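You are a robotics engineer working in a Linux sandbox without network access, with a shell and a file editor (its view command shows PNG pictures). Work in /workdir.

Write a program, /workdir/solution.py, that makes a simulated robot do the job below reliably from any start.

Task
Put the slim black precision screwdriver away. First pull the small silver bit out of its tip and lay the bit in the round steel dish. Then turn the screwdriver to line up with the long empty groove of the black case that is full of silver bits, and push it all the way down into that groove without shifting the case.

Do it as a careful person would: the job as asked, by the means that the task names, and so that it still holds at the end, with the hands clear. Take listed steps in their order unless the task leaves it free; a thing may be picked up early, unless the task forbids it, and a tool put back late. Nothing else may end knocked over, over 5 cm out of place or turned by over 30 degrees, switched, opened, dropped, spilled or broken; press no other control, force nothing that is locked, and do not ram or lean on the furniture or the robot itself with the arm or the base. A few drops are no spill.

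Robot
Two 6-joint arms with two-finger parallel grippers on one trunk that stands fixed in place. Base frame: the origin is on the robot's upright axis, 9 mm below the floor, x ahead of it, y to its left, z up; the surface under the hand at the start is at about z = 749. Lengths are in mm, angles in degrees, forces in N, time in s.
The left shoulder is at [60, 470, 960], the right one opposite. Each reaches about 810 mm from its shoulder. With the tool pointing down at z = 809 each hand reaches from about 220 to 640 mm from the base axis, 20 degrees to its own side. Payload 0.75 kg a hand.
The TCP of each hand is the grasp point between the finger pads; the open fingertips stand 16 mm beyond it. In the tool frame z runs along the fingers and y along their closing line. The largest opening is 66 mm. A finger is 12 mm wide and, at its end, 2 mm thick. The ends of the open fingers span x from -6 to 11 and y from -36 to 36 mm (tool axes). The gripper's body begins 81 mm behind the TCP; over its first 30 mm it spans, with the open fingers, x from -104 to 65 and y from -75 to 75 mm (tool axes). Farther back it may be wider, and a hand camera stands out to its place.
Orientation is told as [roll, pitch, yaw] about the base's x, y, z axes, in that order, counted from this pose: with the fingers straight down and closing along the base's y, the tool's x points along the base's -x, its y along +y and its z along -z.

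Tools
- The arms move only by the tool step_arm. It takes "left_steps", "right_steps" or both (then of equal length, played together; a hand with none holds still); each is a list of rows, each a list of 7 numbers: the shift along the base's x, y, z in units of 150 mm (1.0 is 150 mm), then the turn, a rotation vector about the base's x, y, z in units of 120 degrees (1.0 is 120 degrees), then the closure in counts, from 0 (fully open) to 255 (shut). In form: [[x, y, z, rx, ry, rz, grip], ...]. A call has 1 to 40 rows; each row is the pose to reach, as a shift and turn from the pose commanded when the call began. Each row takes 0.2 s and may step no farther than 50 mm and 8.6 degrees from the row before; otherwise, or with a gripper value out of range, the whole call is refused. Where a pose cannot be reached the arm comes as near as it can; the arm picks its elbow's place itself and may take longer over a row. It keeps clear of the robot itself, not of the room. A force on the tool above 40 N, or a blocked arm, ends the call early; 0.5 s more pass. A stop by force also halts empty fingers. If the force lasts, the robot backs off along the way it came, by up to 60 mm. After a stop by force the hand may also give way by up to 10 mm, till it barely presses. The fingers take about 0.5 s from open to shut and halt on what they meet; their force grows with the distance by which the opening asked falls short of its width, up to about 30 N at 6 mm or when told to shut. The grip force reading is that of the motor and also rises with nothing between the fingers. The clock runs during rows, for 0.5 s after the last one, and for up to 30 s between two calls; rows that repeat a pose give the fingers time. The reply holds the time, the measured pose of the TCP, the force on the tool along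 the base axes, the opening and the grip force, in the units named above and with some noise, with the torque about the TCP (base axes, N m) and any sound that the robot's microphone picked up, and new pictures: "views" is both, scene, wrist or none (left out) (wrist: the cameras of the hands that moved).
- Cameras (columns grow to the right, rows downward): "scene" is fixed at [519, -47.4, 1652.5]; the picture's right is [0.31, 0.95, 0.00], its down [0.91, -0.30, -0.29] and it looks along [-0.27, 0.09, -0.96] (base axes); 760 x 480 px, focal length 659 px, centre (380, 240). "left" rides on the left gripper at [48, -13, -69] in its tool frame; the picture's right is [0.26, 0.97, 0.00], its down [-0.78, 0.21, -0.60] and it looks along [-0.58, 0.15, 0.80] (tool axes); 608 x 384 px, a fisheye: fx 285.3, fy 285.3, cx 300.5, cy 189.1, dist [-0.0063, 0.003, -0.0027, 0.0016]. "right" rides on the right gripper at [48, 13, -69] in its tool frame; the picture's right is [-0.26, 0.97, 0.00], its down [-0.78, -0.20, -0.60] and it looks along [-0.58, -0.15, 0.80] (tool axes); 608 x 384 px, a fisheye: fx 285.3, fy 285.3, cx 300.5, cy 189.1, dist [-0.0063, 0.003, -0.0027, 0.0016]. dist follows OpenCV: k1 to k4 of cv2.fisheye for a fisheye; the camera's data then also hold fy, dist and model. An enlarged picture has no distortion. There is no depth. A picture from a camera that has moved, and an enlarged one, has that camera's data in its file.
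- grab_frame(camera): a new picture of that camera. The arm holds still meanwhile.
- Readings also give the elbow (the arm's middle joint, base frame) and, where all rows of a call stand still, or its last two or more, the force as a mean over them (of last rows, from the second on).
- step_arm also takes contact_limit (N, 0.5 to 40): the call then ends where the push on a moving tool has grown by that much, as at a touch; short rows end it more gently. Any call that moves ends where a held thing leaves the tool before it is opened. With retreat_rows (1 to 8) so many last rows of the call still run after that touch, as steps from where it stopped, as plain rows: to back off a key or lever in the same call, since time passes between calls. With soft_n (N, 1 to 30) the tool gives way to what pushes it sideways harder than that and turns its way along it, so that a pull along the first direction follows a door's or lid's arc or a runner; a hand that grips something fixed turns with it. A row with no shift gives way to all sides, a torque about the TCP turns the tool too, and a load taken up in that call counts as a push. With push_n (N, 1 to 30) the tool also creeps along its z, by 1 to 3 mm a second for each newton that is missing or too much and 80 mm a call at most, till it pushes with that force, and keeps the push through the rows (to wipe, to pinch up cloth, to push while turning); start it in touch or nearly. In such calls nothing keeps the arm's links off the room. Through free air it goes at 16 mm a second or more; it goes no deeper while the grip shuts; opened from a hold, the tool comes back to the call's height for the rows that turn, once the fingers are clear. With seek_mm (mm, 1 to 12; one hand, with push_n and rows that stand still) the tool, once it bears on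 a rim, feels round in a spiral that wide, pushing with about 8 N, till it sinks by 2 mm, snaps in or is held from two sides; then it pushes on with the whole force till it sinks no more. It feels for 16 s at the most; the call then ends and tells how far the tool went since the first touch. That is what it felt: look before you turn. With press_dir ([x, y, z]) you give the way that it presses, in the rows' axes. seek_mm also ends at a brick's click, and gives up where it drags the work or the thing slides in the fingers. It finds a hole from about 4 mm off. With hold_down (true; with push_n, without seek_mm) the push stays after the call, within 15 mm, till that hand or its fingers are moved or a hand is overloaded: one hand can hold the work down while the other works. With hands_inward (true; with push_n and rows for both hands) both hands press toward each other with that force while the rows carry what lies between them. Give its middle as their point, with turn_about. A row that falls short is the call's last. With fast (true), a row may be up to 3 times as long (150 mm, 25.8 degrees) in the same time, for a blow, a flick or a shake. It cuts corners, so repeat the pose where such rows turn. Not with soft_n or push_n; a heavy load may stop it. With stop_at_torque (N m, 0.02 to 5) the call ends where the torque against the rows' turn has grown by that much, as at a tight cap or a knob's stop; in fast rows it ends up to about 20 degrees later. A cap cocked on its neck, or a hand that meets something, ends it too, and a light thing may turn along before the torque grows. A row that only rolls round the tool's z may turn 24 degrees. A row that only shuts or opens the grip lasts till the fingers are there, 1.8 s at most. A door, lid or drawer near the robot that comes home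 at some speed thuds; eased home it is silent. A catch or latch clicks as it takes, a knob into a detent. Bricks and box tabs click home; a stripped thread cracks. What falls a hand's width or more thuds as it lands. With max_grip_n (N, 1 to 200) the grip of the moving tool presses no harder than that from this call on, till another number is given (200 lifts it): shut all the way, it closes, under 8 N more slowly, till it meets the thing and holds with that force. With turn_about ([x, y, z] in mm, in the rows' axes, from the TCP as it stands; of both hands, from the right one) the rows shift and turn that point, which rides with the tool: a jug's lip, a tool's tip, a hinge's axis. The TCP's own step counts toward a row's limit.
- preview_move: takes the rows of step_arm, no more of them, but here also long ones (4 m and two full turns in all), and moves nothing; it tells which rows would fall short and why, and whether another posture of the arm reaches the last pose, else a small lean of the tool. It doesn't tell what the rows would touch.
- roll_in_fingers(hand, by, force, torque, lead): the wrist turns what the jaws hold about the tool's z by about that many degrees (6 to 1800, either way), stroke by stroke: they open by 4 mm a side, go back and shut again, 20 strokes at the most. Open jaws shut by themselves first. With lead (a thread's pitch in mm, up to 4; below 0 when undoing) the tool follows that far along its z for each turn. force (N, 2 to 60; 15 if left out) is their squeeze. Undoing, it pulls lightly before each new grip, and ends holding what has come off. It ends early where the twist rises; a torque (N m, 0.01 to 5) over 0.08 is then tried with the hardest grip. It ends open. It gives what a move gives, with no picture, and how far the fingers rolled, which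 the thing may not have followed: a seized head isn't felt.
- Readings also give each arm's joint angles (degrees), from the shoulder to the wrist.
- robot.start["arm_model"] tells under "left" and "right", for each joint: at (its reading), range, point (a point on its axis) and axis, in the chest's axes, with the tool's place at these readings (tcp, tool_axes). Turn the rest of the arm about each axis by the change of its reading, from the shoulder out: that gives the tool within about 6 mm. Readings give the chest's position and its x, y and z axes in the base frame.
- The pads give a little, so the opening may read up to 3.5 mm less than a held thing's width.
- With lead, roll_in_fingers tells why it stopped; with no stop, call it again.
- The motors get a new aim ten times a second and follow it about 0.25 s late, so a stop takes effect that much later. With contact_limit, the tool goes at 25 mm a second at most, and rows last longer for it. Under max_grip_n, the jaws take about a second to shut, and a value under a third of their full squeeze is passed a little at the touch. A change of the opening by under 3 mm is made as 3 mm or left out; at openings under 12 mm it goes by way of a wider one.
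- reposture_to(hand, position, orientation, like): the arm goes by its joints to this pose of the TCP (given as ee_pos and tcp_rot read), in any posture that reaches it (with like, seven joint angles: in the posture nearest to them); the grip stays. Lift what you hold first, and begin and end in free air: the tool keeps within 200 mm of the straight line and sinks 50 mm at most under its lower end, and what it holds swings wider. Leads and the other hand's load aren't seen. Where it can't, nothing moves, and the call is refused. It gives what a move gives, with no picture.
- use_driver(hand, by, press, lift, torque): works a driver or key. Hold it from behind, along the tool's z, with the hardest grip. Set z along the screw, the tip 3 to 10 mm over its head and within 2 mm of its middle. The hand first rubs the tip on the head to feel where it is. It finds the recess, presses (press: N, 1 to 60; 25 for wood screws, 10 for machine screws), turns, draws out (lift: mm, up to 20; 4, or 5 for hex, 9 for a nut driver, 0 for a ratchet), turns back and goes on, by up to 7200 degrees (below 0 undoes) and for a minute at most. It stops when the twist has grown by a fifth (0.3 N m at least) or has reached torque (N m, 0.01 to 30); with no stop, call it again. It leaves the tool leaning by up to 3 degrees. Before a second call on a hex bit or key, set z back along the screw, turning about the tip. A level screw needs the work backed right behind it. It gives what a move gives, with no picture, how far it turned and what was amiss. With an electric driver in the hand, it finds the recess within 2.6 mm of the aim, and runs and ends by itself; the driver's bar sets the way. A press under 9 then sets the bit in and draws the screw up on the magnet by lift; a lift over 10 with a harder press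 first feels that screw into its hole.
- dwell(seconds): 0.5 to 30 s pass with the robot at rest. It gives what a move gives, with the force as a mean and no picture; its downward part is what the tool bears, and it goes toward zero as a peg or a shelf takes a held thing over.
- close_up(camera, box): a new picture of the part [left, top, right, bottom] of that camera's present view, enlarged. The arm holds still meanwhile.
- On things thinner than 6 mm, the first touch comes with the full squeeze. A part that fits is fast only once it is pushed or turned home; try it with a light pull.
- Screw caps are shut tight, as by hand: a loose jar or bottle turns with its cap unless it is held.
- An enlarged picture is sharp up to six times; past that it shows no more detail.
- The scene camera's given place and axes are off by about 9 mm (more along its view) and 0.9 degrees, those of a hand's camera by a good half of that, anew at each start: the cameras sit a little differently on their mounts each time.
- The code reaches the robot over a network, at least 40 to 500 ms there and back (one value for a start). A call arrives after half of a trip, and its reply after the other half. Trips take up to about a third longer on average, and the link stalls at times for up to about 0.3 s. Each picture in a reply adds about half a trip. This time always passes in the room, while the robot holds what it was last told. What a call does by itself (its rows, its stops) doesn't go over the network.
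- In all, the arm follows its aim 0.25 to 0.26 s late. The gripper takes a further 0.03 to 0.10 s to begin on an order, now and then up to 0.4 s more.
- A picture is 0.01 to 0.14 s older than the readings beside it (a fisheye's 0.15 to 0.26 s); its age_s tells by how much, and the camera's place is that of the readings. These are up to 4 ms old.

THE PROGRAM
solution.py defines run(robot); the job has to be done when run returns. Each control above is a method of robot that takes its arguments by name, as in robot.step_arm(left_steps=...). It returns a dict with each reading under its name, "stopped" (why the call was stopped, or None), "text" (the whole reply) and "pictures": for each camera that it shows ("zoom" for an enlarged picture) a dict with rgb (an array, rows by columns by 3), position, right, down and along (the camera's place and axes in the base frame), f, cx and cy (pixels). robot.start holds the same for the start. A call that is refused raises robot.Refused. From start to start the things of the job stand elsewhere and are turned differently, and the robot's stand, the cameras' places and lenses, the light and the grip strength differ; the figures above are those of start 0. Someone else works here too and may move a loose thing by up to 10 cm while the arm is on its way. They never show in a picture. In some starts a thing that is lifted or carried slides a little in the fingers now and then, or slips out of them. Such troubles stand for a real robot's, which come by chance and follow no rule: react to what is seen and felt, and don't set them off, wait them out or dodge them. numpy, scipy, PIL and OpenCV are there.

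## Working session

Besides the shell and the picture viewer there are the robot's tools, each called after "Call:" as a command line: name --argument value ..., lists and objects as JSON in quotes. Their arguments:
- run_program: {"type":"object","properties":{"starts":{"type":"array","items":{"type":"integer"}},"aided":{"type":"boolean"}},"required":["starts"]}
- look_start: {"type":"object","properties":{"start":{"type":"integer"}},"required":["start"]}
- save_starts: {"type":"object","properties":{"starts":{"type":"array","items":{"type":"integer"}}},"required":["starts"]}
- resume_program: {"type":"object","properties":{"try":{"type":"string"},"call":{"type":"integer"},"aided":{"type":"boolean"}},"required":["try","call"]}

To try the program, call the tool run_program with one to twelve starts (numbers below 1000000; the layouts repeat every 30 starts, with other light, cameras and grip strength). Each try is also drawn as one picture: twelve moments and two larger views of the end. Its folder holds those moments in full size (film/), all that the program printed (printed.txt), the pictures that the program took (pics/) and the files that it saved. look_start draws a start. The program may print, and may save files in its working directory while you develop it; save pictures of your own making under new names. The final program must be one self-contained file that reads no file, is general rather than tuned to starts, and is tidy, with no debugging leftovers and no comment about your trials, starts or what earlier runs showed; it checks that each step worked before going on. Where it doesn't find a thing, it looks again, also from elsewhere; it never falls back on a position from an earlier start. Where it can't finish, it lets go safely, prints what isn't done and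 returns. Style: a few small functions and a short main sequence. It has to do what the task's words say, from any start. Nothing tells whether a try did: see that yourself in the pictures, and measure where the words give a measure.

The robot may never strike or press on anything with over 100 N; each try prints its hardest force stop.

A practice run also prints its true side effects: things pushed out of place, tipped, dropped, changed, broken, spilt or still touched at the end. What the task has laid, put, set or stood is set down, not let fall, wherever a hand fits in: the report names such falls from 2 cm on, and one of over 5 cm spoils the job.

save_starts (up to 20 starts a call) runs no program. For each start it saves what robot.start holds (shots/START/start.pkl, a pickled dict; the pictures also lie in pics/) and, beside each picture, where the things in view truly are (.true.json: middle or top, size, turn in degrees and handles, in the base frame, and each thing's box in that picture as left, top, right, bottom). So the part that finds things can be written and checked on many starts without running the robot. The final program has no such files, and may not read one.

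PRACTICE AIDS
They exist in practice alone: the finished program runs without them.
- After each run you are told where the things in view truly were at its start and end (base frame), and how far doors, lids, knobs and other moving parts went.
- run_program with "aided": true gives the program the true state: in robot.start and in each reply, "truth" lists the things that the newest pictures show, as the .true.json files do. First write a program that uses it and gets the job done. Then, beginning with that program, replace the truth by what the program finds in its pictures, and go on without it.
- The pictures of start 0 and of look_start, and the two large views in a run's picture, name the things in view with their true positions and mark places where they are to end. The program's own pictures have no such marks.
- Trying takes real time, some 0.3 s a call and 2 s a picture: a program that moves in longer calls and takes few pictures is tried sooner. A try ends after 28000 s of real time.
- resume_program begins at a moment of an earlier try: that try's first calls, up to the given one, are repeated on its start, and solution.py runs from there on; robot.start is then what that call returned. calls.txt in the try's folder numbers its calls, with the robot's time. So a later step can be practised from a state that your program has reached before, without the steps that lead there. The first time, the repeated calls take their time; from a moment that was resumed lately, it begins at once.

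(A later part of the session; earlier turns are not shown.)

View /workdir/v/a.png

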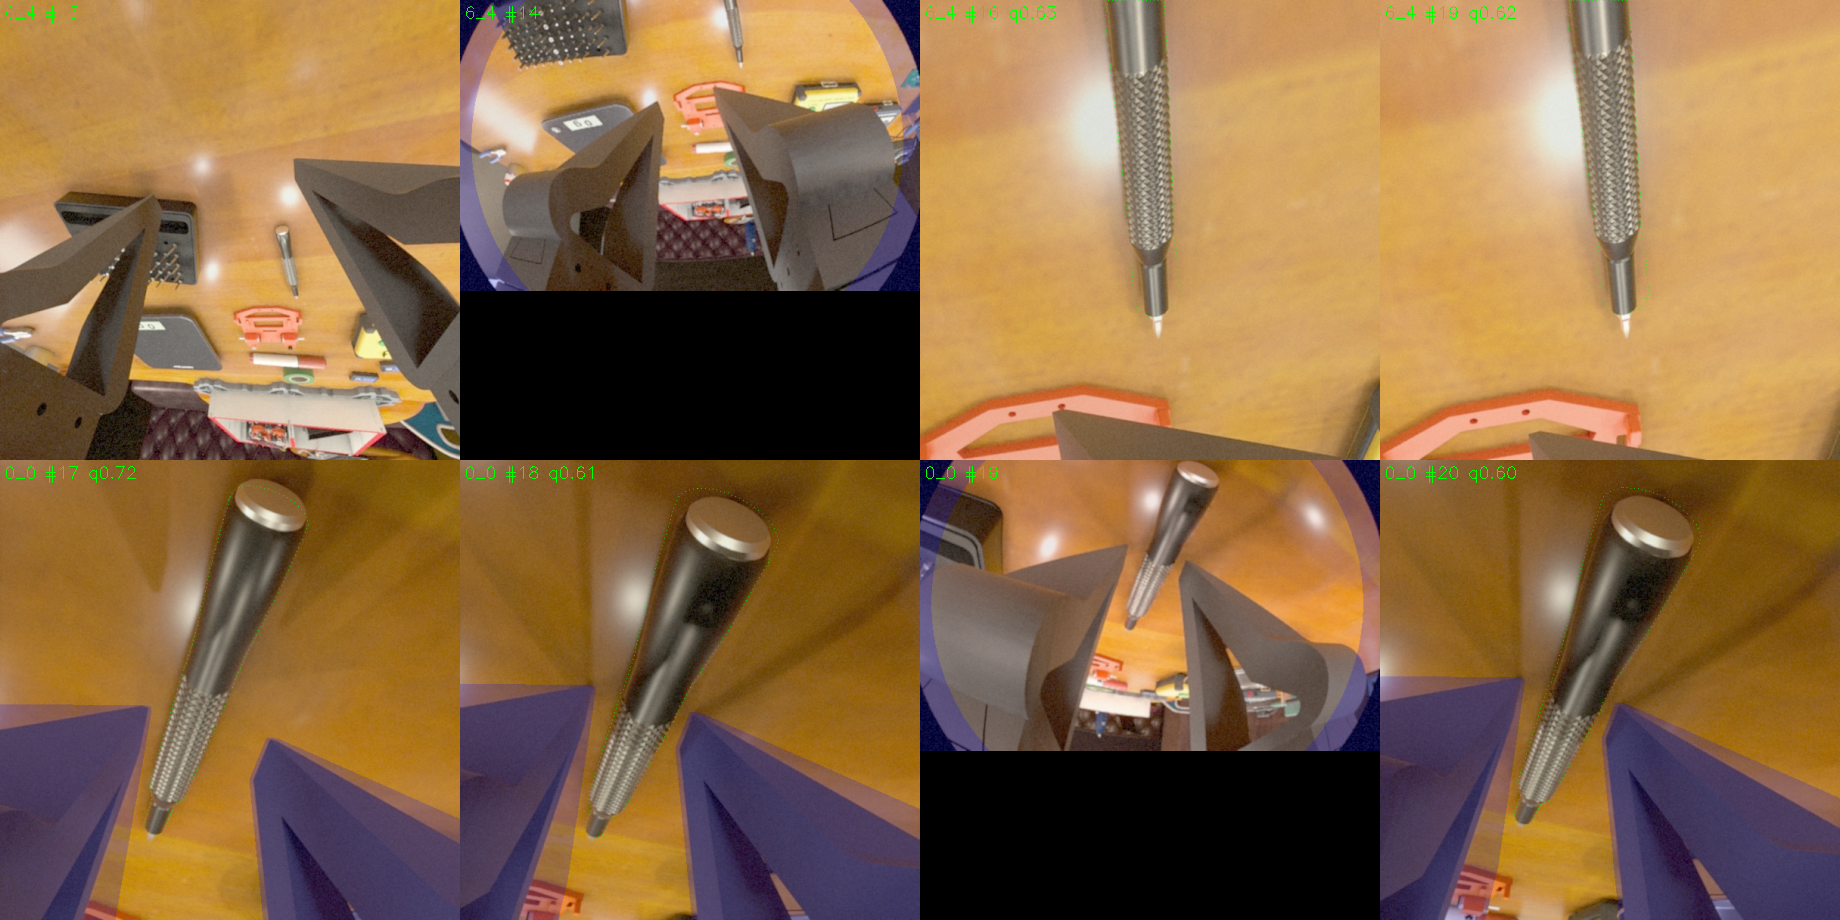

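```bash
cd /workdir && ls && cat part1.py
```

```text
an1.py
an2.py
an3.py
arm.py
base.py
dev.py
e1.py
e2.py
e3.py
e4.py
e5.py
kin.py
ld.py
lg.py
m1.py
m2.py
m3.py
mk.sh
mont.py
ov.py
p1.py
part1.py
part2.py
part3.py
pics
refit.py
runs
see.py
sh2.py
shots
show.py
solution.py
start0
summ.py
t1.py
t10.py
t11.py
t12.py
t13.py
t14.py
t15.py
t2.py
t3.py
t4.py
t5.py
t6.py
t7.py
t8.py
t9.py
v
x1.py
"""Puts the precision screwdriver away: its bit into the steel dish, itself into the case's groove.

The right hand holds the screwdriver and the left hand takes the bit. The joints' readings are some
millimetres and degrees off, so each hand finds its own fingertips and its target in its own camera
and closes the gap between them. Lengths are in mm, angles in degrees, poses are 4 x 4 matrices.
"""
from collections import namedtuple

import cv2
import numpy as np
from numpy.linalg import inv, norm
from scipy.ndimage import gaussian_filter1d, map_coordinates
from scipy.spatial.transform import Rotation


class Trouble(Exception):
    """A step did not work."""


# ---------------------------------------------------------------- geometry

UP = np.array([0., 0., 1.])
DOWN = np.diag([-1., 1., -1.])      # tool axes with the fingers straight down


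def rot(axes, angles):
    return Rotation.from_euler(axes, angles, degrees=True).as_matrix()


def pose(R=np.eye(3), p=(0, 0, 0)):
    T = np.eye(4)
    T[:3, :3], T[:3, 3] = R, p
    return T


def shift(x=0., y=0., z=0.):
    return pose(p=(x, y, z))


def moved(T, by):
    return shift(*by) @ T


def apply(T, points):
    return np.asarray(points, float) @ T[:3, :3].T + T[:3, 3]


def turned(vector):
    return Rotation.from_rotvec(vector, degrees=True).as_matrix()


def turn_between(A, B):
    return Rotation.from_matrix(B[:3, :3] @ A[:3, :3].T).as_rotvec(degrees=True)


def heading(T):
    return np.degrees(np.arctan2(T[1, 0], T[0, 0]))


def upright(T):
    """The same place and x axis, rolled so that y is level."""
    slope = -np.degrees(np.arcsin(T[2, 0]))
    return pose(rot('ZY', [heading(T), slope]), T[:3, 3])


def pitched(angle):
    """Tool axes pointing down and, by this angle, away from the side of the hand's camera."""
    return pose(rot('y', -angle) @ DOWN)


# ---------------------------------------------------------------- shapes, each a list of convex pieces

def lathe(profile):
    a = np.linspace(0, 2 * np.pi, 20, endpoint=False)
    rings = [np.c_[np.full(20, x), r * np.cos(a), r * np.sin(a)] for x, r in profile]
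    return [np.vstack(pair) for pair in zip(rings, rings[1:])]


def slab(half_x, half_y, radius, heights, x=0.):
    a = np.linspace(0, np.pi / 2, 8)
    corner = np.c_[half_x - radius + radius * np.cos(a), half_y - radius + radius * np.sin(a)]
    rim = np.vstack([corner * s for s in ((1, 1), (-1, 1), (-1, -1), (1, -1))]) + (x, 0)
    return [np.vstack([np.c_[rim, np.full(32, z)] for z in heights])]


def fingers(gap, sections):
    """Both fingers, from the middle between their tips; a section is (z, x from, x to, thickness)."""
    return [np.array([(x, side * (gap / 2 + y), z) for z, x0, x1, t in sections
                      for x in (x0, x1) for y in (0, t)]) for side in (-1, 1)]


def placed(T, pieces):
    return [apply(T, piece) for piece in pieces]


FINGER_END = [(0, -5, 5, 1.5), (-30, -8.8, 11.5, 14.2)]
FINGER_ROOT = [(-28, -18, 12, 20), (-46, -18, 12, 20)]
WHOLE_FINGER = [(0, -5, 5, 1.5), (-70, -16, 23, 40)]

# Screwdriver: x runs along it from its middle to the socket. Case: x runs from the groove to the bits.
SOCKET, BIT_OUT, BIT_LENGTH, DRIVER_RADIUS = 54., 12., 20., 6.
GROOVE_X, CASE_HEIGHT, DISH_HEIGHT, DISH_RADIUS = -35.7, 20., 29., 52.
CASE_TOP = slab(53, 65, 7, [CASE_HEIGHT])
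GROOVE = slab(7.9, 61, 5, [CASE_HEIGHT], GROOVE_X)

Thing = namedtuple('Thing', 'name shape origin seen_at')
DRIVER = Thing('screwdriver', lathe([(-52.6, 6.5), (-42, 6.5), (-29, 5.6), (-19, 5.6), (-18, 5.95), (27.5, 5.95),
                                     (35, 3.85), (SOCKET, 3.72)]), 6., 6.)
DRIVER_CAP = lathe([(-54, 5.4), (-52.8, 5.9)])
DRIVER_END = lathe([(-54, 7), (-51, 7)])
DRIVER_CORE = lathe([(-52, 4.5), (-30, 4.5)])
DRIVER_HOLD = lathe([(-22, 8), (2, 8)]) + lathe([(SOCKET, 2.4), (SOCKET + BIT_OUT, 2.4)])
FRONT = Thing('front', lathe([(0, 6), (SOCKET + BIT_OUT, 6)]), 6., 6.)
CASE = Thing('case', slab(53, 65, 7, [0, CASE_HEIGHT]), 0., 12.)
DISH = Thing('dish', slab(DISH_RADIUS, DISH_RADIUS, DISH_RADIUS, [DISH_HEIGHT]), 0., 22.)


# ---------------------------------------------------------------- pictures

class View:
    """A picture with its camera. `hidden` marks what the hand itself covers."""

    def __init__(self, picture):
        self.rgb = picture['rgb'].astype(np.float32)
        self.f, self.centre = picture['f'], np.array([picture['cx'], picture['cy']]) - .5
        axes = np.array([picture['right'], picture['down'], picture['along']]).T
        self.pose = pose(Rotation.from_matrix(axes).as_matrix(), picture['position'])
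        self.fisheye = picture.get('model') == 'fisheye'
        self.light = cv2.GaussianBlur(self.rgb[..., 0] - .25 * self.rgb[..., 2], (0, 0), .8)
        self.hidden = np.zeros(self.light.shape, np.uint8)
        if self.fisheye:
            rows, columns = np.indices(self.light.shape)
            self.hidden[np.hypot(columns - self.centre[0], rows - self.centre[1]) > self.f] = 1

    def project(self, points):
        q = apply(inv(self.pose), points)
        if self.fisheye:
            r = norm(q[..., :2], axis=-1, keepdims=True) + 1e-9
            return q[..., :2] / r * np.arctan2(r, q[..., 2:]) * self.f + self.centre
        return q[..., :2] / np.maximum(q[..., 2:], 1) * self.f + self.centre

    def scale(self, point):
        """Pixels per mm at a point."""
        return self.f / norm(point - self.pose[:3, 3])

    def cover(self, pieces, grow=0):
        mask = np.zeros(self.light.shape, np.uint8)
        for piece in pieces:
            corners = np.clip(self.project(piece), -5e3, 5e3).round().astype(np.int32)
            cv2.fillConvexPoly(mask, cv2.convexHull(corners), 1)
        return cv2.dilate(mask, np.ones((2 * grow + 1, 2 * grow + 1), np.uint8))

    def sample(self, points):
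        """The colours at a grid of points, and whether each point is in plain sight."""
        u, v = np.moveaxis(self.project(points).astype(np.float32), -1, 0)
        hidden = cv2.remap(self.hidden, u, v, cv2.INTER_NEAREST, borderValue=1)
        return cv2.remap(self.rgb, u, v, cv2.INTER_LINEAR), hidden == 0


def outline(view, T, pieces, hidden):
    """Visible points on a shape's outline, in its own frame, with their outward normals in the picture."""
    points, normals = [], []
    for piece in pieces:
        uv = view.project(apply(T, piece))
        depth = apply(inv(view.pose) @ T, piece)[:, 2]
        a = cv2.convexHull(uv.astype(np.float32), returnPoints=False)[:, 0]
        b = np.roll(a, -1)
        lengths = norm(uv[b] - uv[a], axis=1) + 1e-9
        ends = np.cumsum(lengths)
        at = np.arange(2, ends[-1], max(4, ends[-1] / 800))
        k = np.searchsorted(ends, at)
        a, b, t = a[k], b[k], 1 - (ends[k] - at) / lengths[k]
        t = t * depth[a] / (t * depth[a] + (1 - t) * depth[b])
        points.append(piece[a] + t[:, None] * (piece[b] - piece[a]))
        normals.append((uv[b] - uv[a])[:, ::-1] * (1, -1) / lengths[k, None])
    points, normals = np.vstack(points), np.vstack(normals)
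    u, v = (view.project(apply(T, points)) + 2.5 * normals).round().astype(int).T
    keep = (u > 4) & (v > 4) & (u < hidden.shape[1] - 5) & (v < hidden.shape[0] - 5)
    keep[keep] = (hidden | view.cover(placed(T, pieces)))[v[keep], u[keep]] == 0
    return points[keep], normals[keep]


def find_edges(image, uv, normals, reach):
    """For each point the sharpest step from dark to light along its normal, and that step's contrast."""
    steps = np.arange(-reach - 8, reach + 8.01, .5)
    u, v = np.moveaxis(uv[:, None] + steps[:, None] * normals[:, None], -1, 0)
    lines = np.dstack([map_coordinates(channel, [v, u], order=1, mode='nearest') for channel in cv2.split(image)])
    sharp, soft = (2 * gaussian_filter1d(lines, width, 1, order=1, mode='nearest') for width in (1.5, 8))
    size = np.sqrt((sharp ** 2).mean(2)) + 1e-6
    rise = (size - np.sqrt((soft ** 2).mean(2))) * (1 + sharp.mean(2) / size) / 2
    level = np.maximum(np.roll(lines.mean(2), 5, axis=1), 0) + 15
    score = rise / np.sqrt(level) * np.exp(-.5 * (steps / (1.2 * reach)) ** 2)
    rows, k = np.arange(len(uv)), score[:, 16:-16].argmax(1) + 16
    k += rise[rows[:, None], k[:, None] + np.arange(-2, 3)].argmax(1) - 2
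    before, peak, after = (rise[rows, k + i] for i in (-1, 0, 1))
    fine = np.clip((after - before) / (2 * np.maximum(2 * peak - before - after, 1e-6)), -1, 1)
    return uv + (steps[k] + .5 * fine)[:, None] * normals, peak / level[rows, k]


# A dark shape in an image; `hidden` gives, for a pose, the mask of where its outline cannot be seen.
Part = namedtuple('Part', 'pieces image least_contrast hidden', defaults=[lambda T: 0])


def rough_fit(view, guess, parts, doubt, blur):
    """Of many small shifts and turns of the guess, the one whose outlines best follow the picture's slopes."""
    tries = np.random.default_rng(0).uniform(-1, 1, (5000, 6)) * doubt * (1.7, 1.7, 1.7, .7, .7, 1)
    score = 0
    for part in parts:
        points, normals = outline(view, guess, part.pieces, view.hidden | part.hidden(guess))
        points, normals = points[::len(points) // 70 + 1], normals[::len(points) // 70 + 1]
        smooth = cv2.GaussianBlur(np.log(np.atleast_3d(part.image).mean(2).clip(0) + 20), (0, 0), blur)
        slope = np.dstack(np.gradient(smooth)[::-1]) * blur * (1 - view.hidden[..., None])
        uv = view.project(apply(guess, points + tries[:, None, :3] + np.cross(np.radians(tries[:, None, 3:]), points)))
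        u, v = np.moveaxis(np.clip(uv + 1.5, 0, np.array(smooth.shape[::-1]) + 1).astype(int), -1, 0)
        score += np.tanh(5 * (np.pad(slope, ((1, 1), (1, 1), (0, 0)))[v, u] * normals).sum(2)).sum(1)
    return tries[np.argmax(score * (1 - .02 * ((tries / doubt) ** 2).sum(1)))]


def fit(view, guess, parts, doubt, slack=.3, rough=True):
    """Moves a pose till the outlines of its parts lie on the picture's edges.

    `doubt` is how far the guess may be off along and about its axes. Returns the pose and, for each
    part, the share of its outline that lies within `slack` of an edge.
    """
    def at(x):
        return guess @ pose(turned(x[3:]), x[:3])

    def misses(x):
        return ((view.project(apply(at(x), points)) - edges) * normals).sum(1)

    pixels, stiffness = view.scale(guess[:3, 3]), np.diag(1 / np.square(doubt))
    reach = np.clip(max(doubt[:3]) * pixels / (3 if rough else 6), 6, 40)
    x = rough_fit(view, guess, parts, doubt, reach / 3) if rough else np.zeros(6)
    for reach in [*np.geomspace(reach, 4, 6), 4, 4]:
        found = []
        for number, part in enumerate(parts):
            points, normals = outline(view, at(x), part.pieces, view.hidden | part.hidden(at(x)))
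            if len(points) < (1 if number else 15):
                return guess, np.zeros(len(parts))
            edges, contrast = find_edges(part.image, view.project(apply(at(x), points)), normals, round(reach))
            found.append((points, normals, edges, contrast > part.least_contrast, np.full(len(points), number)))
        points, normals, edges, clear, numbers = map(np.concatenate, zip(*found))
        for _ in range(5):
            miss = misses(x)
            slopes = np.array([(misses(x + .01 * step) - miss) / .01 for step in np.eye(6)])
            scale = max(.8, reach / 4)
            weights = clear / (1 + (miss / scale) ** 2) / (2.5 * scale) ** 2
            x = x - np.linalg.solve(slopes * weights @ slopes.T + stiffness, slopes @ (weights * miss) + stiffness @ x)
    good = clear & (abs(misses(x)) < max(1.6, slack * pixels))
    return at(x), np.array([good[numbers == number].mean() for number in range(len(parts))])


def without_glints(image, size):
    """The picture without bright specks narrower than so many pixels."""
    size = int(np.clip(size, 2, 14)) | 1
    return cv2.morphologyEx(image, cv2.MORPH_OPEN, np.ones((size, size), np.uint8))


def greyness(rgb):
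    return 1 - (rgb[..., 0] - rgb[..., 2]) / (rgb[..., 0] + rgb[..., 2] + 30)


def colourfulness(view):
    return np.clip(1 - greyness(cv2.GaussianBlur(view.rgb, (0, 0), 1.2)), 0, .25) * 400


def fit_driver(view, guess, doubt, covered=()):
    """Seen from behind, the black body ends at the near edge of the silver cap."""
    rgb = cv2.GaussianBlur(view.rgb, (0, 0), .8)
    behind = not covered and apply(inv(guess), view.pose[:3, 3])[0] < -60
    parts = [Part(DRIVER.shape, without_glints(rgb, 1.5 * view.scale(guess[:3, 3])), .015,
                  lambda T: view.cover(placed(T, DRIVER_END if behind else covered), 2))]
    if behind:
        parts.append(Part(DRIVER_CAP, 255 - rgb, .015, lambda T: 1 - view.cover(placed(T, DRIVER_CORE))))
    T, shares = fit(view, guess, parts, np.multiply(doubt, (1, 1, 1, .001, 1, 1)))
    return upright(T), .8 * shares[0] + .2 * shares[-1]


def fit_driver_front(view, guess, doubt):
    return fit_driver(view, guess, doubt, DRIVER_HOLD)


def fit_dish(view, guess, doubt):
    T, shares = fit(view, guess, [Part(DISH.shape, colourfulness(view), .015)], np.minimum(doubt, (99, 99, 99, 1, 1, 1)), 2)
    return T, shares[0]


def fit_case(view, guess, doubt):
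    """First by its grey top, since the walls mirror the table; then by its outline and the groove."""
    top = Part(CASE_TOP, without_glints(colourfulness(view), 7), .035)
    box = Part(CASE.shape, without_glints(view.light, 5 * view.scale(guess[:3, 3])), .025)
    groove = Part(GROOVE, cv2.GaussianBlur(view.rgb.mean(2), (0, 0), 1.2), .008)
    T, shares = fit(view, fit(view, guess, [top], doubt)[0], [box, groove], doubt, .8, rough=False)
    return T, shares.prod() ** .5


def fit_thing(view, thing, guess, doubt):
    """The thing's pose in a close picture, `doubt` mm or so from the guess, and how well it fits, from 0 to 1."""
    fitter = fit_driver if thing is DRIVER else fit_driver_front if thing is FRONT else fit_case if thing is CASE else fit_dish
    return fitter(view, guess, (doubt, doubt, doubt, min(doubt / 3, 4), min(doubt / 3, 4), doubt / 2))


# ---------------------------------------------------------------- the table from above

CELL = 1.5
PLAN_X, PLAN_Y = np.meshgrid(np.arange(160, 700, CELL), np.arange(-420, 560, CELL), indexing='ij')


def plan(view, z):
    """The picture laid flat at a height: its colours, what is in sight, and its lightness against the wood."""
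    rgb, seen = view.sample(np.dstack([PLAN_X, PLAN_Y, np.full_like(PLAN_X, z)]))
    light = rgb[..., 0] - .25 * rgb[..., 2]
    wood = seen & (greyness(rgb) < .82) & (light > 50)
    return rgb, seen, light / (np.median(light[wood]) if wood.any() else 255)


def average(image, angle, region):
    """The picture's mean over a region around each cell; `region` tests x and y in axes turned by the angle."""
    n = int(95 / CELL)
    inside = region(*np.tensordot(rot('z', -angle)[:2, :2], CELL * np.mgrid[-n:n + 1, -n:n + 1], 1))
    return cv2.filter2D(image.astype(np.float32), -1, (inside / inside.sum()).astype(np.float32))


def likeness(view, thing, table):
    """For each turn and each cell of the plan, how much the picture looks like the thing there."""
    rgb, seen, light = plan(view, table + thing.seen_at)
    if thing is DRIVER:
        around = cv2.morphologyEx(cv2.GaussianBlur(light, (0, 0), 1), cv2.MORPH_CLOSE, np.ones((15, 15), np.uint8))
        like = np.clip((1 - light / np.maximum(around, .4)) * 1.6, 0, 1) * (around > .45) * seen
        busy = np.maximum(like, light < .45) * seen
        return [average(like, a, lambda x, y: (abs(x) < 50) & (abs(y) < 4))
                - 1.5 * average(busy, a, lambda x, y: (abs(x) < 55) & (abs(abs(y) - 15) < 4))
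                - .3 * average(busy, a, lambda x, y: (abs(abs(x) - 78) < 8) & (abs(y) < 6)) for a in range(0, 180, 5)]
    if thing is CASE:
        like = np.where(seen, np.clip((.62 - light) / .3, 0, 1), .4)
        return [average(like, a, lambda x, y: np.maximum(abs(x) - 53, abs(y) - 65) < -6)
                - average(like, a, lambda x, y: abs(np.maximum(abs(x) - 53, abs(y) - 65) - 12) < 5)
                for a in range(0, 180, 5)]
    lit = seen & (light > .7)
    wood = np.median(greyness(rgb)[lit]) if lit.any() else .5
    like = np.where(seen, np.clip((greyness(rgb) - wood) / (.93 - wood), 0, 1) * np.clip(light * 4 - .6, 0, 1), .4)
    return [average(like, 0, lambda x, y: np.hypot(x, y) < 42)
            - average(like, 0, lambda x, y: abs(np.hypot(x, y) - 60) < 5)]


def candidates(view, thing, table, count=3):
    """Rough poses where the picture looks most like the thing, the likeliest first."""
    scores = np.array(likeness(view, thing, table))
    best, found = scores.max(0), []
    while len(found) < count and best.max() > .3:
        i, j = np.unravel_index(best.argmax(), best.shape)
        place = (PLAN_X[i, j], PLAN_Y[i, j], table + thing.origin)
        found.append((best[i, j], pose(rot('z', 5 * scores[:, i, j].argmax()), place)))
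        best[np.hypot(PLAN_X - place[0], PLAN_Y - place[1]) < 60] = 0
    return found


def bare_spot(view, table, driver):
    """A place within reach of both hands with much bare table around it; the screwdriver does not count."""
    _, seen, light = plan(view, table)
    light = cv2.GaussianBlur(light, (0, 0), 1)
    rough = cv2.morphologyEx(light, cv2.MORPH_GRADIENT, np.ones((5, 5), np.uint8)) > .22
    along, across, _ = np.moveaxis(apply(inv(driver), np.dstack([PLAN_X, PLAN_Y, 0 * PLAN_X + table])), -1, 0)
    bare = seen & (light > .5) & ~rough | (abs(along) < 80) & (abs(across) < 20)
    room = cv2.distanceTransform(bare.astype(np.uint8), cv2.DIST_L2, 5) * CELL
    score = np.minimum(room, 90) - .15 * np.hypot(PLAN_X - 340, PLAN_Y - 10)
    score[np.hypot(PLAN_X - 60, abs(PLAN_Y) + 470) > 610] = -np.inf
    i, j = np.unravel_index(score.argmax(), score.shape)
    return np.array([PLAN_X[i, j], PLAN_Y[i, j], table])
```

```bash
cd /workdir && cat part2.py && echo ------------- && cat part3.py && echo ------------- && cat dev.py && cat mk.sh
```

```text
# ---------------------------------------------------------------- cameras and arms

class Camera:
    def __init__(self, robot, name):
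        self.robot, self.name = robot, name
        self.wide = View(robot.start['pictures'][name])

    def look(self, points=None, margin=0):
        """A new picture: the whole view, or enlarged around the points with a margin in mm."""
        if points is None:
            reply = self.robot.grab_frame(camera=self.name)
        else:
            uv, size = self.wide.project(points), np.array(self.wide.light.shape[::-1])
            margin *= self.wide.scale(points.mean(0))
            border = np.array([60 * self.wide.fisheye, 0])
            low = np.clip(uv.min(0) - margin, border, size - border - 40)
            high = np.clip(uv.max(0) + margin, low + 40, size - border)
            reply = self.robot.close_up(camera=self.name, box=[int(x) for x in (*low, *high)])
        return View(next(iter(reply['pictures'].values())))


class Hand(Camera):
    """An arm. `T` is the pose of the middle between its fingertips, `held` that of the screwdriver from there."""

    PLAY = np.array([.14, .95, .38, .1, .16, .14])    # how far friction lets each joint trail its command
    NOTICE = np.array([.04, .06, .07, .15, .12, .15])  # the least change of a joint that is worth a command

    def __init__(self, robot, side):
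        super().__init__(robot, side)
        self.sign = 1 if side == 'right' else -1
        self.shoulder = np.array([60., -470. * self.sign, 960.])
        self.tip, self.held, self.closure = shift(z=16), None, 0
        self.read(robot.start)
        self.mount = inv(self.tcp) @ self.wide.pose
        self.aim, self.sag, self.way, self.play = self.q, np.zeros(6), np.zeros(6), self.PLAY

    @property
    def T(self):
        return self.tcp @ self.tip

    def read(self, reply):
        self.tcp = pose(rot('xyz', reply[self.name + '_tcp_rot']) @ DOWN, reply[self.name + '_ee_pos'])
        self.q, self.gap = self.joints(self.tcp), reply[self.name + '_finger_gap']
        self.force = np.array(reply[self.name + '_wrist_force'])

    def forward(self, q):
        upper = rot('ZY', [self.sign * q[0], q[1]])
        lower = upper @ rot('y', q[2])
        R = lower @ rot('ZYZ', [self.sign * q[3], q[4], self.sign * q[5]])
        return pose(R, self.shoulder + upper @ (60, 0, 300) + 300 * lower[:, 2] + 200 * R[:, 2])

    def joints(self, tcp):
        wrist = apply(tcp, (0, 0, -200)) - self.shoulder
        upper, kink = np.hypot(60, 300), np.arctan2(60, 300)
        bend = np.arccos(np.clip((wrist @ wrist - upper ** 2 - 300 ** 2) / (600 * upper), -1, 1))
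        lean = np.arctan2(norm(wrist[:2]), wrist[2]) - np.arctan2(300 * np.sin(bend), upper + 300 * np.cos(bend))
        swing = np.arctan2(wrist[1], wrist[0])
        lower = Rotation.from_euler('ZY', [swing, lean + bend])
        a, b, c = (lower.inv() * Rotation.from_matrix(tcp[:3, :3])).as_euler('ZYZ')
        return np.degrees([self.sign * swing, lean - kink, bend + kink, self.sign * a, b, self.sign * c])

    def stretch(self, T):
        """How far the wrist is from the shoulder with the fingertips at this pose."""
        return norm(apply(T @ inv(self.tip), (0, 0, -200)) - self.shoulder)

    def command(self, aims, **options):
        """Sends joint angles as rows, with more rows between those that lie far apart."""
        path, last = [], self.aim
        for aim in aims:
            A, B = self.forward(last), self.forward(aim)
            count = int(max(norm((B - A)[:3, 3]) / 45, norm(turn_between(A, B)) / 8)) + 1
            path += list(np.linspace(last, aim, count + 1)[1:])
            last = aim
        for first in range(0, len(path), 40):
            A, part = self.forward(self.aim), path[first:first + 40]
            rows = [[*((B - A)[:3, 3] / 150), *(turn_between(A, B) / 120), self.closure]
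                    for B in map(self.forward, part)]
            reply = self.robot.step_arm(**{self.name + '_steps': rows}, **options)
            self.read(reply)
            self.aim = self.q + self.sag if reply['stopped'] else part[-1]
            if reply['stopped']:
                return reply['stopped']

    def move(self, goal, step=25., touching=False):
        """Goes straight to the goal, leading each joint by its play, and learns from where it ends up."""
        if self.stretch(goal) > 600:
            raise Trouble(f'the {self.name} hand does not reach far enough')
        start, way, at, aims = self.T, np.zeros(6), self.q, []
        turn, travel = turn_between(start, goal), (goal - start)[:3, 3]
        count = int(max(norm(travel) / step, norm(turn) / 5)) + 1
        for share in np.arange(1, count + 1) / count:
            q = self.joints(pose(turned(share * turn) @ start[:3, :3], start[:3, 3] + share * travel) @ inv(self.tip))
            worth = abs(q - at) > self.NOTICE
            way, at = np.where(worth, np.sign(q - at), way), np.where(worth, q, at)
            aims.append(at + self.sag + way * self.play)
        stopped = self.command(aims + aims[-1:] * 2)
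        if stopped:
            raise Trouble(f'the {self.name} arm was stopped: {stopped}')
        if not touching:
            miss = (at - self.q) * abs(way)
            miss *= np.where(abs(miss) > .3, 1, .6)
            turned_back = (way * self.way < 0) & (norm(travel) < 30) & (norm(turn) < 5)
            play = np.clip(self.play + .5 * turned_back * way * miss, .5 * self.PLAY, 1.5 * self.PLAY)
            self.sag, self.play = self.sag + miss - way * (play - self.play), play
        self.way = np.where(way != 0, way, self.way)

    def settle(self, goal, within=1.2, step=25.):
        for _ in range(8):
            self.move(goal, step)
            if norm((goal - self.T)[:3, 3]) < within and norm(turn_between(self.T, goal)) < within:
                break

    def touch_down(self, goal, most):
        """Goes to the goal and on down in small steps till something holds the hand back; tells whether it did."""
        for depth in np.arange(0, most, 3):
            before = self.T[2, 3]
            self.move(moved(goal, -depth * UP), 8, touching=True)
            note('   down', depth, self.T[2, 3] - before, self.T[2, 3] - goal[2, 3] + depth, self.force)
            if before - self.T[2, 3] < 1 and self.T[2, 3] - goal[2, 3] + depth > 4:
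                return True
        return False

    def grip(self, gap):
        """Sets the opening with the arm at ease; 0 shuts the fingers with their full force."""
        self.closure = round(255 * (1 - gap / 66))
        self.command([self.q + self.sag] * 6)

    def look(self, points=None, margin=0):
        self.wide.pose = self.tcp @ self.mount
        view = super().look(points, margin)
        view.hidden |= view.cover(placed(self.T, fingers(self.gap, WHOLE_FINGER)), 4)
        return view

    def find_fingertips(self):
        """Measures where the open fingers are in the hand's own camera; tells whether that worked."""
        ends, roots = fingers(self.gap, FINGER_END), fingers(self.gap, FINGER_ROOT)
        self.wide.pose = self.tcp @ self.mount
        view = super().look(np.vstack(placed(self.T, ends)), 16)
        part = Part(ends, without_glints(view.light, 5), .03, lambda T: view.cover(placed(T, roots), 2))
        T, shares = fit(view, self.T, [part], (8, 8, 8, .4, .4, .4))
        if shares[0] > .6:
            self.tip = inv(self.tcp) @ T
        return shares[0] > .6
-------------


# ---------------------------------------------------------------- finding things

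TABLE = 740.    # roughly; every approach measures heights anew
GOOD_FIT = .62


def close_view(camera, thing, T, margin):
    view = camera.look(np.vstack(placed(T, thing.shape)), margin)
    if getattr(camera, 'held', None) is not None and thing is not DRIVER:
        view.hidden |= view.cover(placed(camera.T @ camera.held, DRIVER.shape), 8)
    return view


def find(camera, thing):
    """Searches a camera's whole view for the thing; None if it is not there."""
    for _, guess in candidates(camera.look(), thing, TABLE):
        view = close_view(camera, thing, guess, 25)
        ray = guess[:3, 3] - view.pose[:3, 3]
        T, quality = max((fit_thing(view, thing, moved(guess @ pose(rot('z', turn)), ray * rise / ray[2]), 12)
                          for turn in ((0,) if thing is DISH else (0, 180)) for rise in (0, -22, 22)),
                         key=lambda result: result[1])
        if quality > GOOD_FIT:
            return T


def track(hand, thing, seen, doubt):
    """Measures the thing again where it was seen, or searches the hand's view for it."""
    T, quality = fit_thing(close_view(hand, thing, seen, 12 + doubt), thing, seen, doubt)
    T = T if quality > GOOD_FIT else find(hand, thing)
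    if T is None:
        raise Trouble(f'the {hand.name} hand lost sight of the {thing.name}')
    return T


def approach(hand, thing, seen, goal, distances):
    """Nears a pose, given in the thing's frame, along the fingers, and measures the thing at each distance."""
    for distance in distances:
        before = hand.T
        hand.settle(seen @ goal @ shift(z=-distance), 1 + distance / 15)
        seen = track(hand, thing, seen, min(2 + norm((hand.T - before)[:3, 3]) / 8, 15))
    return seen


def park(hand):
    if hand.T[2, 3] < TABLE + 120:
        hand.move(hand.T @ shift(z=-110))
    hand.move(pose(DOWN, (240, -510 * hand.sign, TABLE + 200)), 45)


def grasp(along, pitch):
    return shift(along, 0, 5 * np.sin(np.radians(pitch)) - DRIVER_RADIUS) @ pitched(pitch)


def level(T, z):
    return pose(rot('z', heading(T)), (*T[:2, 3], z))


def measure_hold(hand):
    guess = hand.T @ hand.held
    T, quality = fit_driver(close_view(hand, DRIVER, guess, 12), guess, (6, .8, 2, 1, 4, 1))
    if quality > .5:
        hand.held = inv(hand.T) @ T
    note('held q', quality, hand.gap, inv(hand.held)[:3, 3], turn_between(pitched(25), inv(hand.held)))


def pick_up(hand, seen, hold):
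    for _ in range(3):
        try:
            return pick_once(hand, seen, hold)
        except Trouble as trouble:
            note(trouble)
            hand.held = None
    raise Trouble('no pick')


def pick_once(hand, seen, hold):
    hand.grip(26)
    hand.settle(seen @ hold @ shift(z=-150), 10, 45)
    seen = approach(hand, DRIVER, find(hand, DRIVER), hold, (65, 22))
    hand.touch_down(seen @ hold, 15)
    seen = track(hand, DRIVER, seen, 4)
    note('at grasp', (inv(seen) @ hand.T)[:3, 3], 'want', hold[:3, 3], hand.force)
    hand.grip(0)
    hand.held = inv(hold)
    measure_hold(hand)
    hand.move(moved(hand.T, 60 * UP))
    measure_hold(hand)
    return seen


def run(robot):
    scene, left, right = Camera(robot, 'scene'), Hand(robot, 'left'), Hand(robot, 'right')
    park(left), park(right)
    driver, case, dish = (find(scene, thing) for thing in (DRIVER, CASE, DISH))
    driver, case = level(driver, TABLE + 6), level(case, TABLE)
    spot = bare_spot(scene.look(), TABLE, driver)
    note('spot', spot)
    hold = grasp(-8, 25)
    for hand in (left, right):
        hand.move(shift(*spot) @ shift(-30, -40 * hand.sign, 90) @ pitched(0), 45)
        note(hand.find_fingertips(), hand.tip[:3, 3], hand.stretch(driver @ hold))
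        park(hand)
    if right.stretch(driver @ hold) > 580:
        seen = pick_up(left, driver, hold)
        driver = shift(*spot[:2], seen[2, 3])
        left.settle(moved(driver, 20 * UP) @ inv(left.held), 3)
        left.touch_down(moved(driver, 6 * UP) @ inv(left.held), 24)
        note('set down', (left.T @ left.held)[:3, 3], driver[:3, 3], left.force)
        left.grip(26)
        left.held = None
        park(left)
    pick_up(right, driver, hold)
    driver = pose(rot('z', 75), spot + (0, 0, 75))
    right.settle(driver @ inv(right.held), 3)
    measure_hold(right)
    driver = right.T @ right.held
    pinch = shift(SOCKET + 4.5, 0, -4.5) @ pitched(-48)
    left.grip(18)
    left.move(moved(driver @ pinch @ shift(z=-90), 60 * UP), 45)
    left.settle(driver @ pinch @ shift(z=-80), 3)
    seen = track(left, FRONT, driver, 15)
    seen = approach(left, FRONT, seen, pinch, (40, 18, 0))
    note('at pinch', (inv(seen) @ left.T)[:3, 3], 'want', pinch[:3, 3])
    right.look(apply(right.T @ right.held, [(58, 0, 0)]), 25)
    left.grip(0)
    seen = track(left, FRONT, seen, 3)
    right.look(apply(right.T @ right.held, [(58, 0, 0)]), 25)
    note('pinched', left.gap, (inv(seen) @ left.T)[:3, 3], left.force, right.force)
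    start = left.T
    for pull in (28,):
        left.move(moved(start, pull * seen[:3, 0]), 3, touching=True)
        note('pull', pull, left.gap, seen[:3, :3].T @ (left.T - start)[:3, 3], left.force)
        left.look(apply(left.T, [(30, 0, 30), (-10, 0, -10)]), 20)
    measure_hold(right)
    place = pose(rot('z', np.degrees(np.arctan2(*(dish[:3, 3] - left.shoulder)[1::-1])) + 120), (0, 0, 2)) @ pitched(-20)
    dish = shift(*dish[:2, 3], TABLE)
    left.settle(dish @ place @ shift(-25, 0, -100), 10)
    dish = shift(*find(left, DISH)[:3, 3])
    left.settle(dish @ place @ shift(z=-55), 5)
    dish = shift(*track(left, DISH, dish, 8)[:3, 3])
    left.touch_down(moved(dish @ place, 27 * UP), 54)
    note('in dish', left.gap, (left.T - dish)[:3, 3])
    left.look()
    bit_truth(robot)
    left.grip(14)
    left.move(left.T @ shift(z=-70))
    close_view(left, DISH, dish, 5)
    park(left)
    close_view(scene, DISH, dish, 25)
    seat = shift(GROOVE_X, 0, 24) @ pose(rot('z', 90))
    right.settle(case @ seat @ shift(-70, 35, 90) @ inv(right.held), 10)
    case = find(right, CASE)
    for offset in ((-40, 30, 35), (-25, 0, 14), (0, 0, 10)):
        right.settle(case @ seat @ shift(*offset) @ inv(right.held), 2)
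        T, quality = fit_thing(close_view(right, CASE, case, 20), CASE, case, 10 if offset[2] > 20 else 4)
        right.look()
        bit_truth(robot)
        if quality > .6 and offset[2] > 20:
            case = T
    right.touch_down(moved(case @ seat @ inv(right.held), 6 * UP), 24)
    right.look()
    note('over groove', (inv(case) @ right.T @ right.held)[:3, 3])
    bit_truth(robot)
-------------


# ---------------- development only
import pickle as _pickle, traceback as _tb
np.set_printoptions(precision=1, suppress=True, linewidth=170)
_LOG, _PICS, _CALLS = [], [], [0]
def note(*a): print('[%d]' % _CALLS[0], *[round(float(x), 2) if isinstance(x, float) else x for x in a])
def bit_truth(robot):
    r = robot.grab_frame(camera='right')
    note([(t['name'][:9], t.get('centre', t.get('top')), t.get('yaw'), t.get('tilt')) for t in r.get('truth', []) if 'precision' in t['name'] or 'bit case ' in t['name'] or ('cross' in t['name'] and t['size'][2] < 24)])
_init = View.__init__
def _view(self, picture):
    _init(self, picture); self.n = len(_PICS); _PICS.append(dict(pic=dict(picture), call=_CALLS[0]))
View.__init__ = _view
_fit_thing = fit_thing
def fit_thing(view, thing, guess, doubt, *a, **k):
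    T, q = _fit_thing(view, thing, guess, doubt, *a, **k)
    _LOG.append(dict(n=view.n, hidden=np.packbits(view.hidden), thing=thing.name, guess=guess, doubt=doubt, T=T, q=q))
    if doubt != 12 or q > .6: print('   #%d %s d%.0f q%.2f' % (view.n, thing.name[:5], doubt, q), T[:3, 3], (T - guess)[:3, 3], turn_between(guess, T))
    return T, q
_fit_driver = fit_driver
def fit_driver(view, guess, doubts, *a):
    T, q = _fit_driver(view, guess, doubts, *a)
    if doubts[0] != doubts[1]: _LOG.append(dict(n=view.n, hidden=np.packbits(view.hidden), thing='screwdriver', guess=guess, doubt=doubts, T=T, q=q)); print('   #%d in hand' % view.n)
    return T, q
class _Robot:
    def __init__(s, r):
        s._r = r
        if len(r.start.get('pictures', {})) < 3:
            s.start = dict(r.dwell(seconds=.5)); s.start['pictures'] = {c: r.grab_frame(camera=c)['pictures'][c] for c in ('scene', 'left', 'right')}
    def __getattr__(s, k):
        f = getattr(s._r, k)
        if k in ('start', 'Refused'): return f
        def g(**kw):
            r = f(**kw); _CALLS[0] += 1
            _LOG.append(dict(call=_CALLS[0], fn=k, kw=kw, r={a: b for a, b in r.items() if a != 'pictures'}))
            for l in r.get('text', '').split('\n'):
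                if any(w in l for w in ('sound', 'heard', 'click', 'thud', 'microphone')): note('SOUND', l)
            if r.get('stopped'): note('STOPPED', r['stopped'])
            return r
        return g
_run = run
def run(robot):
    try: _run(_Robot(robot))
    except Exception: print(_tb.format_exc()[-900:])
    finally:
        for p in _PICS: p['pic']['rgb'] = cv2.imencode('.jpg', np.ascontiguousarray(p['pic']['rgb'][..., ::-1]), [cv2.IMWRITE_JPEG_QUALITY, 97, cv2.IMWRITE_JPEG_SAMPLING_FACTOR, cv2.IMWRITE_JPEG_SAMPLING_FACTOR_444])[1]
        _pickle.dump(dict(log=_LOG, pics=_PICS), open('log.pkl', 'wb'))
cat part1.py part2.py part3.py dev.py > solution.py && python3 -c "import solution"
```

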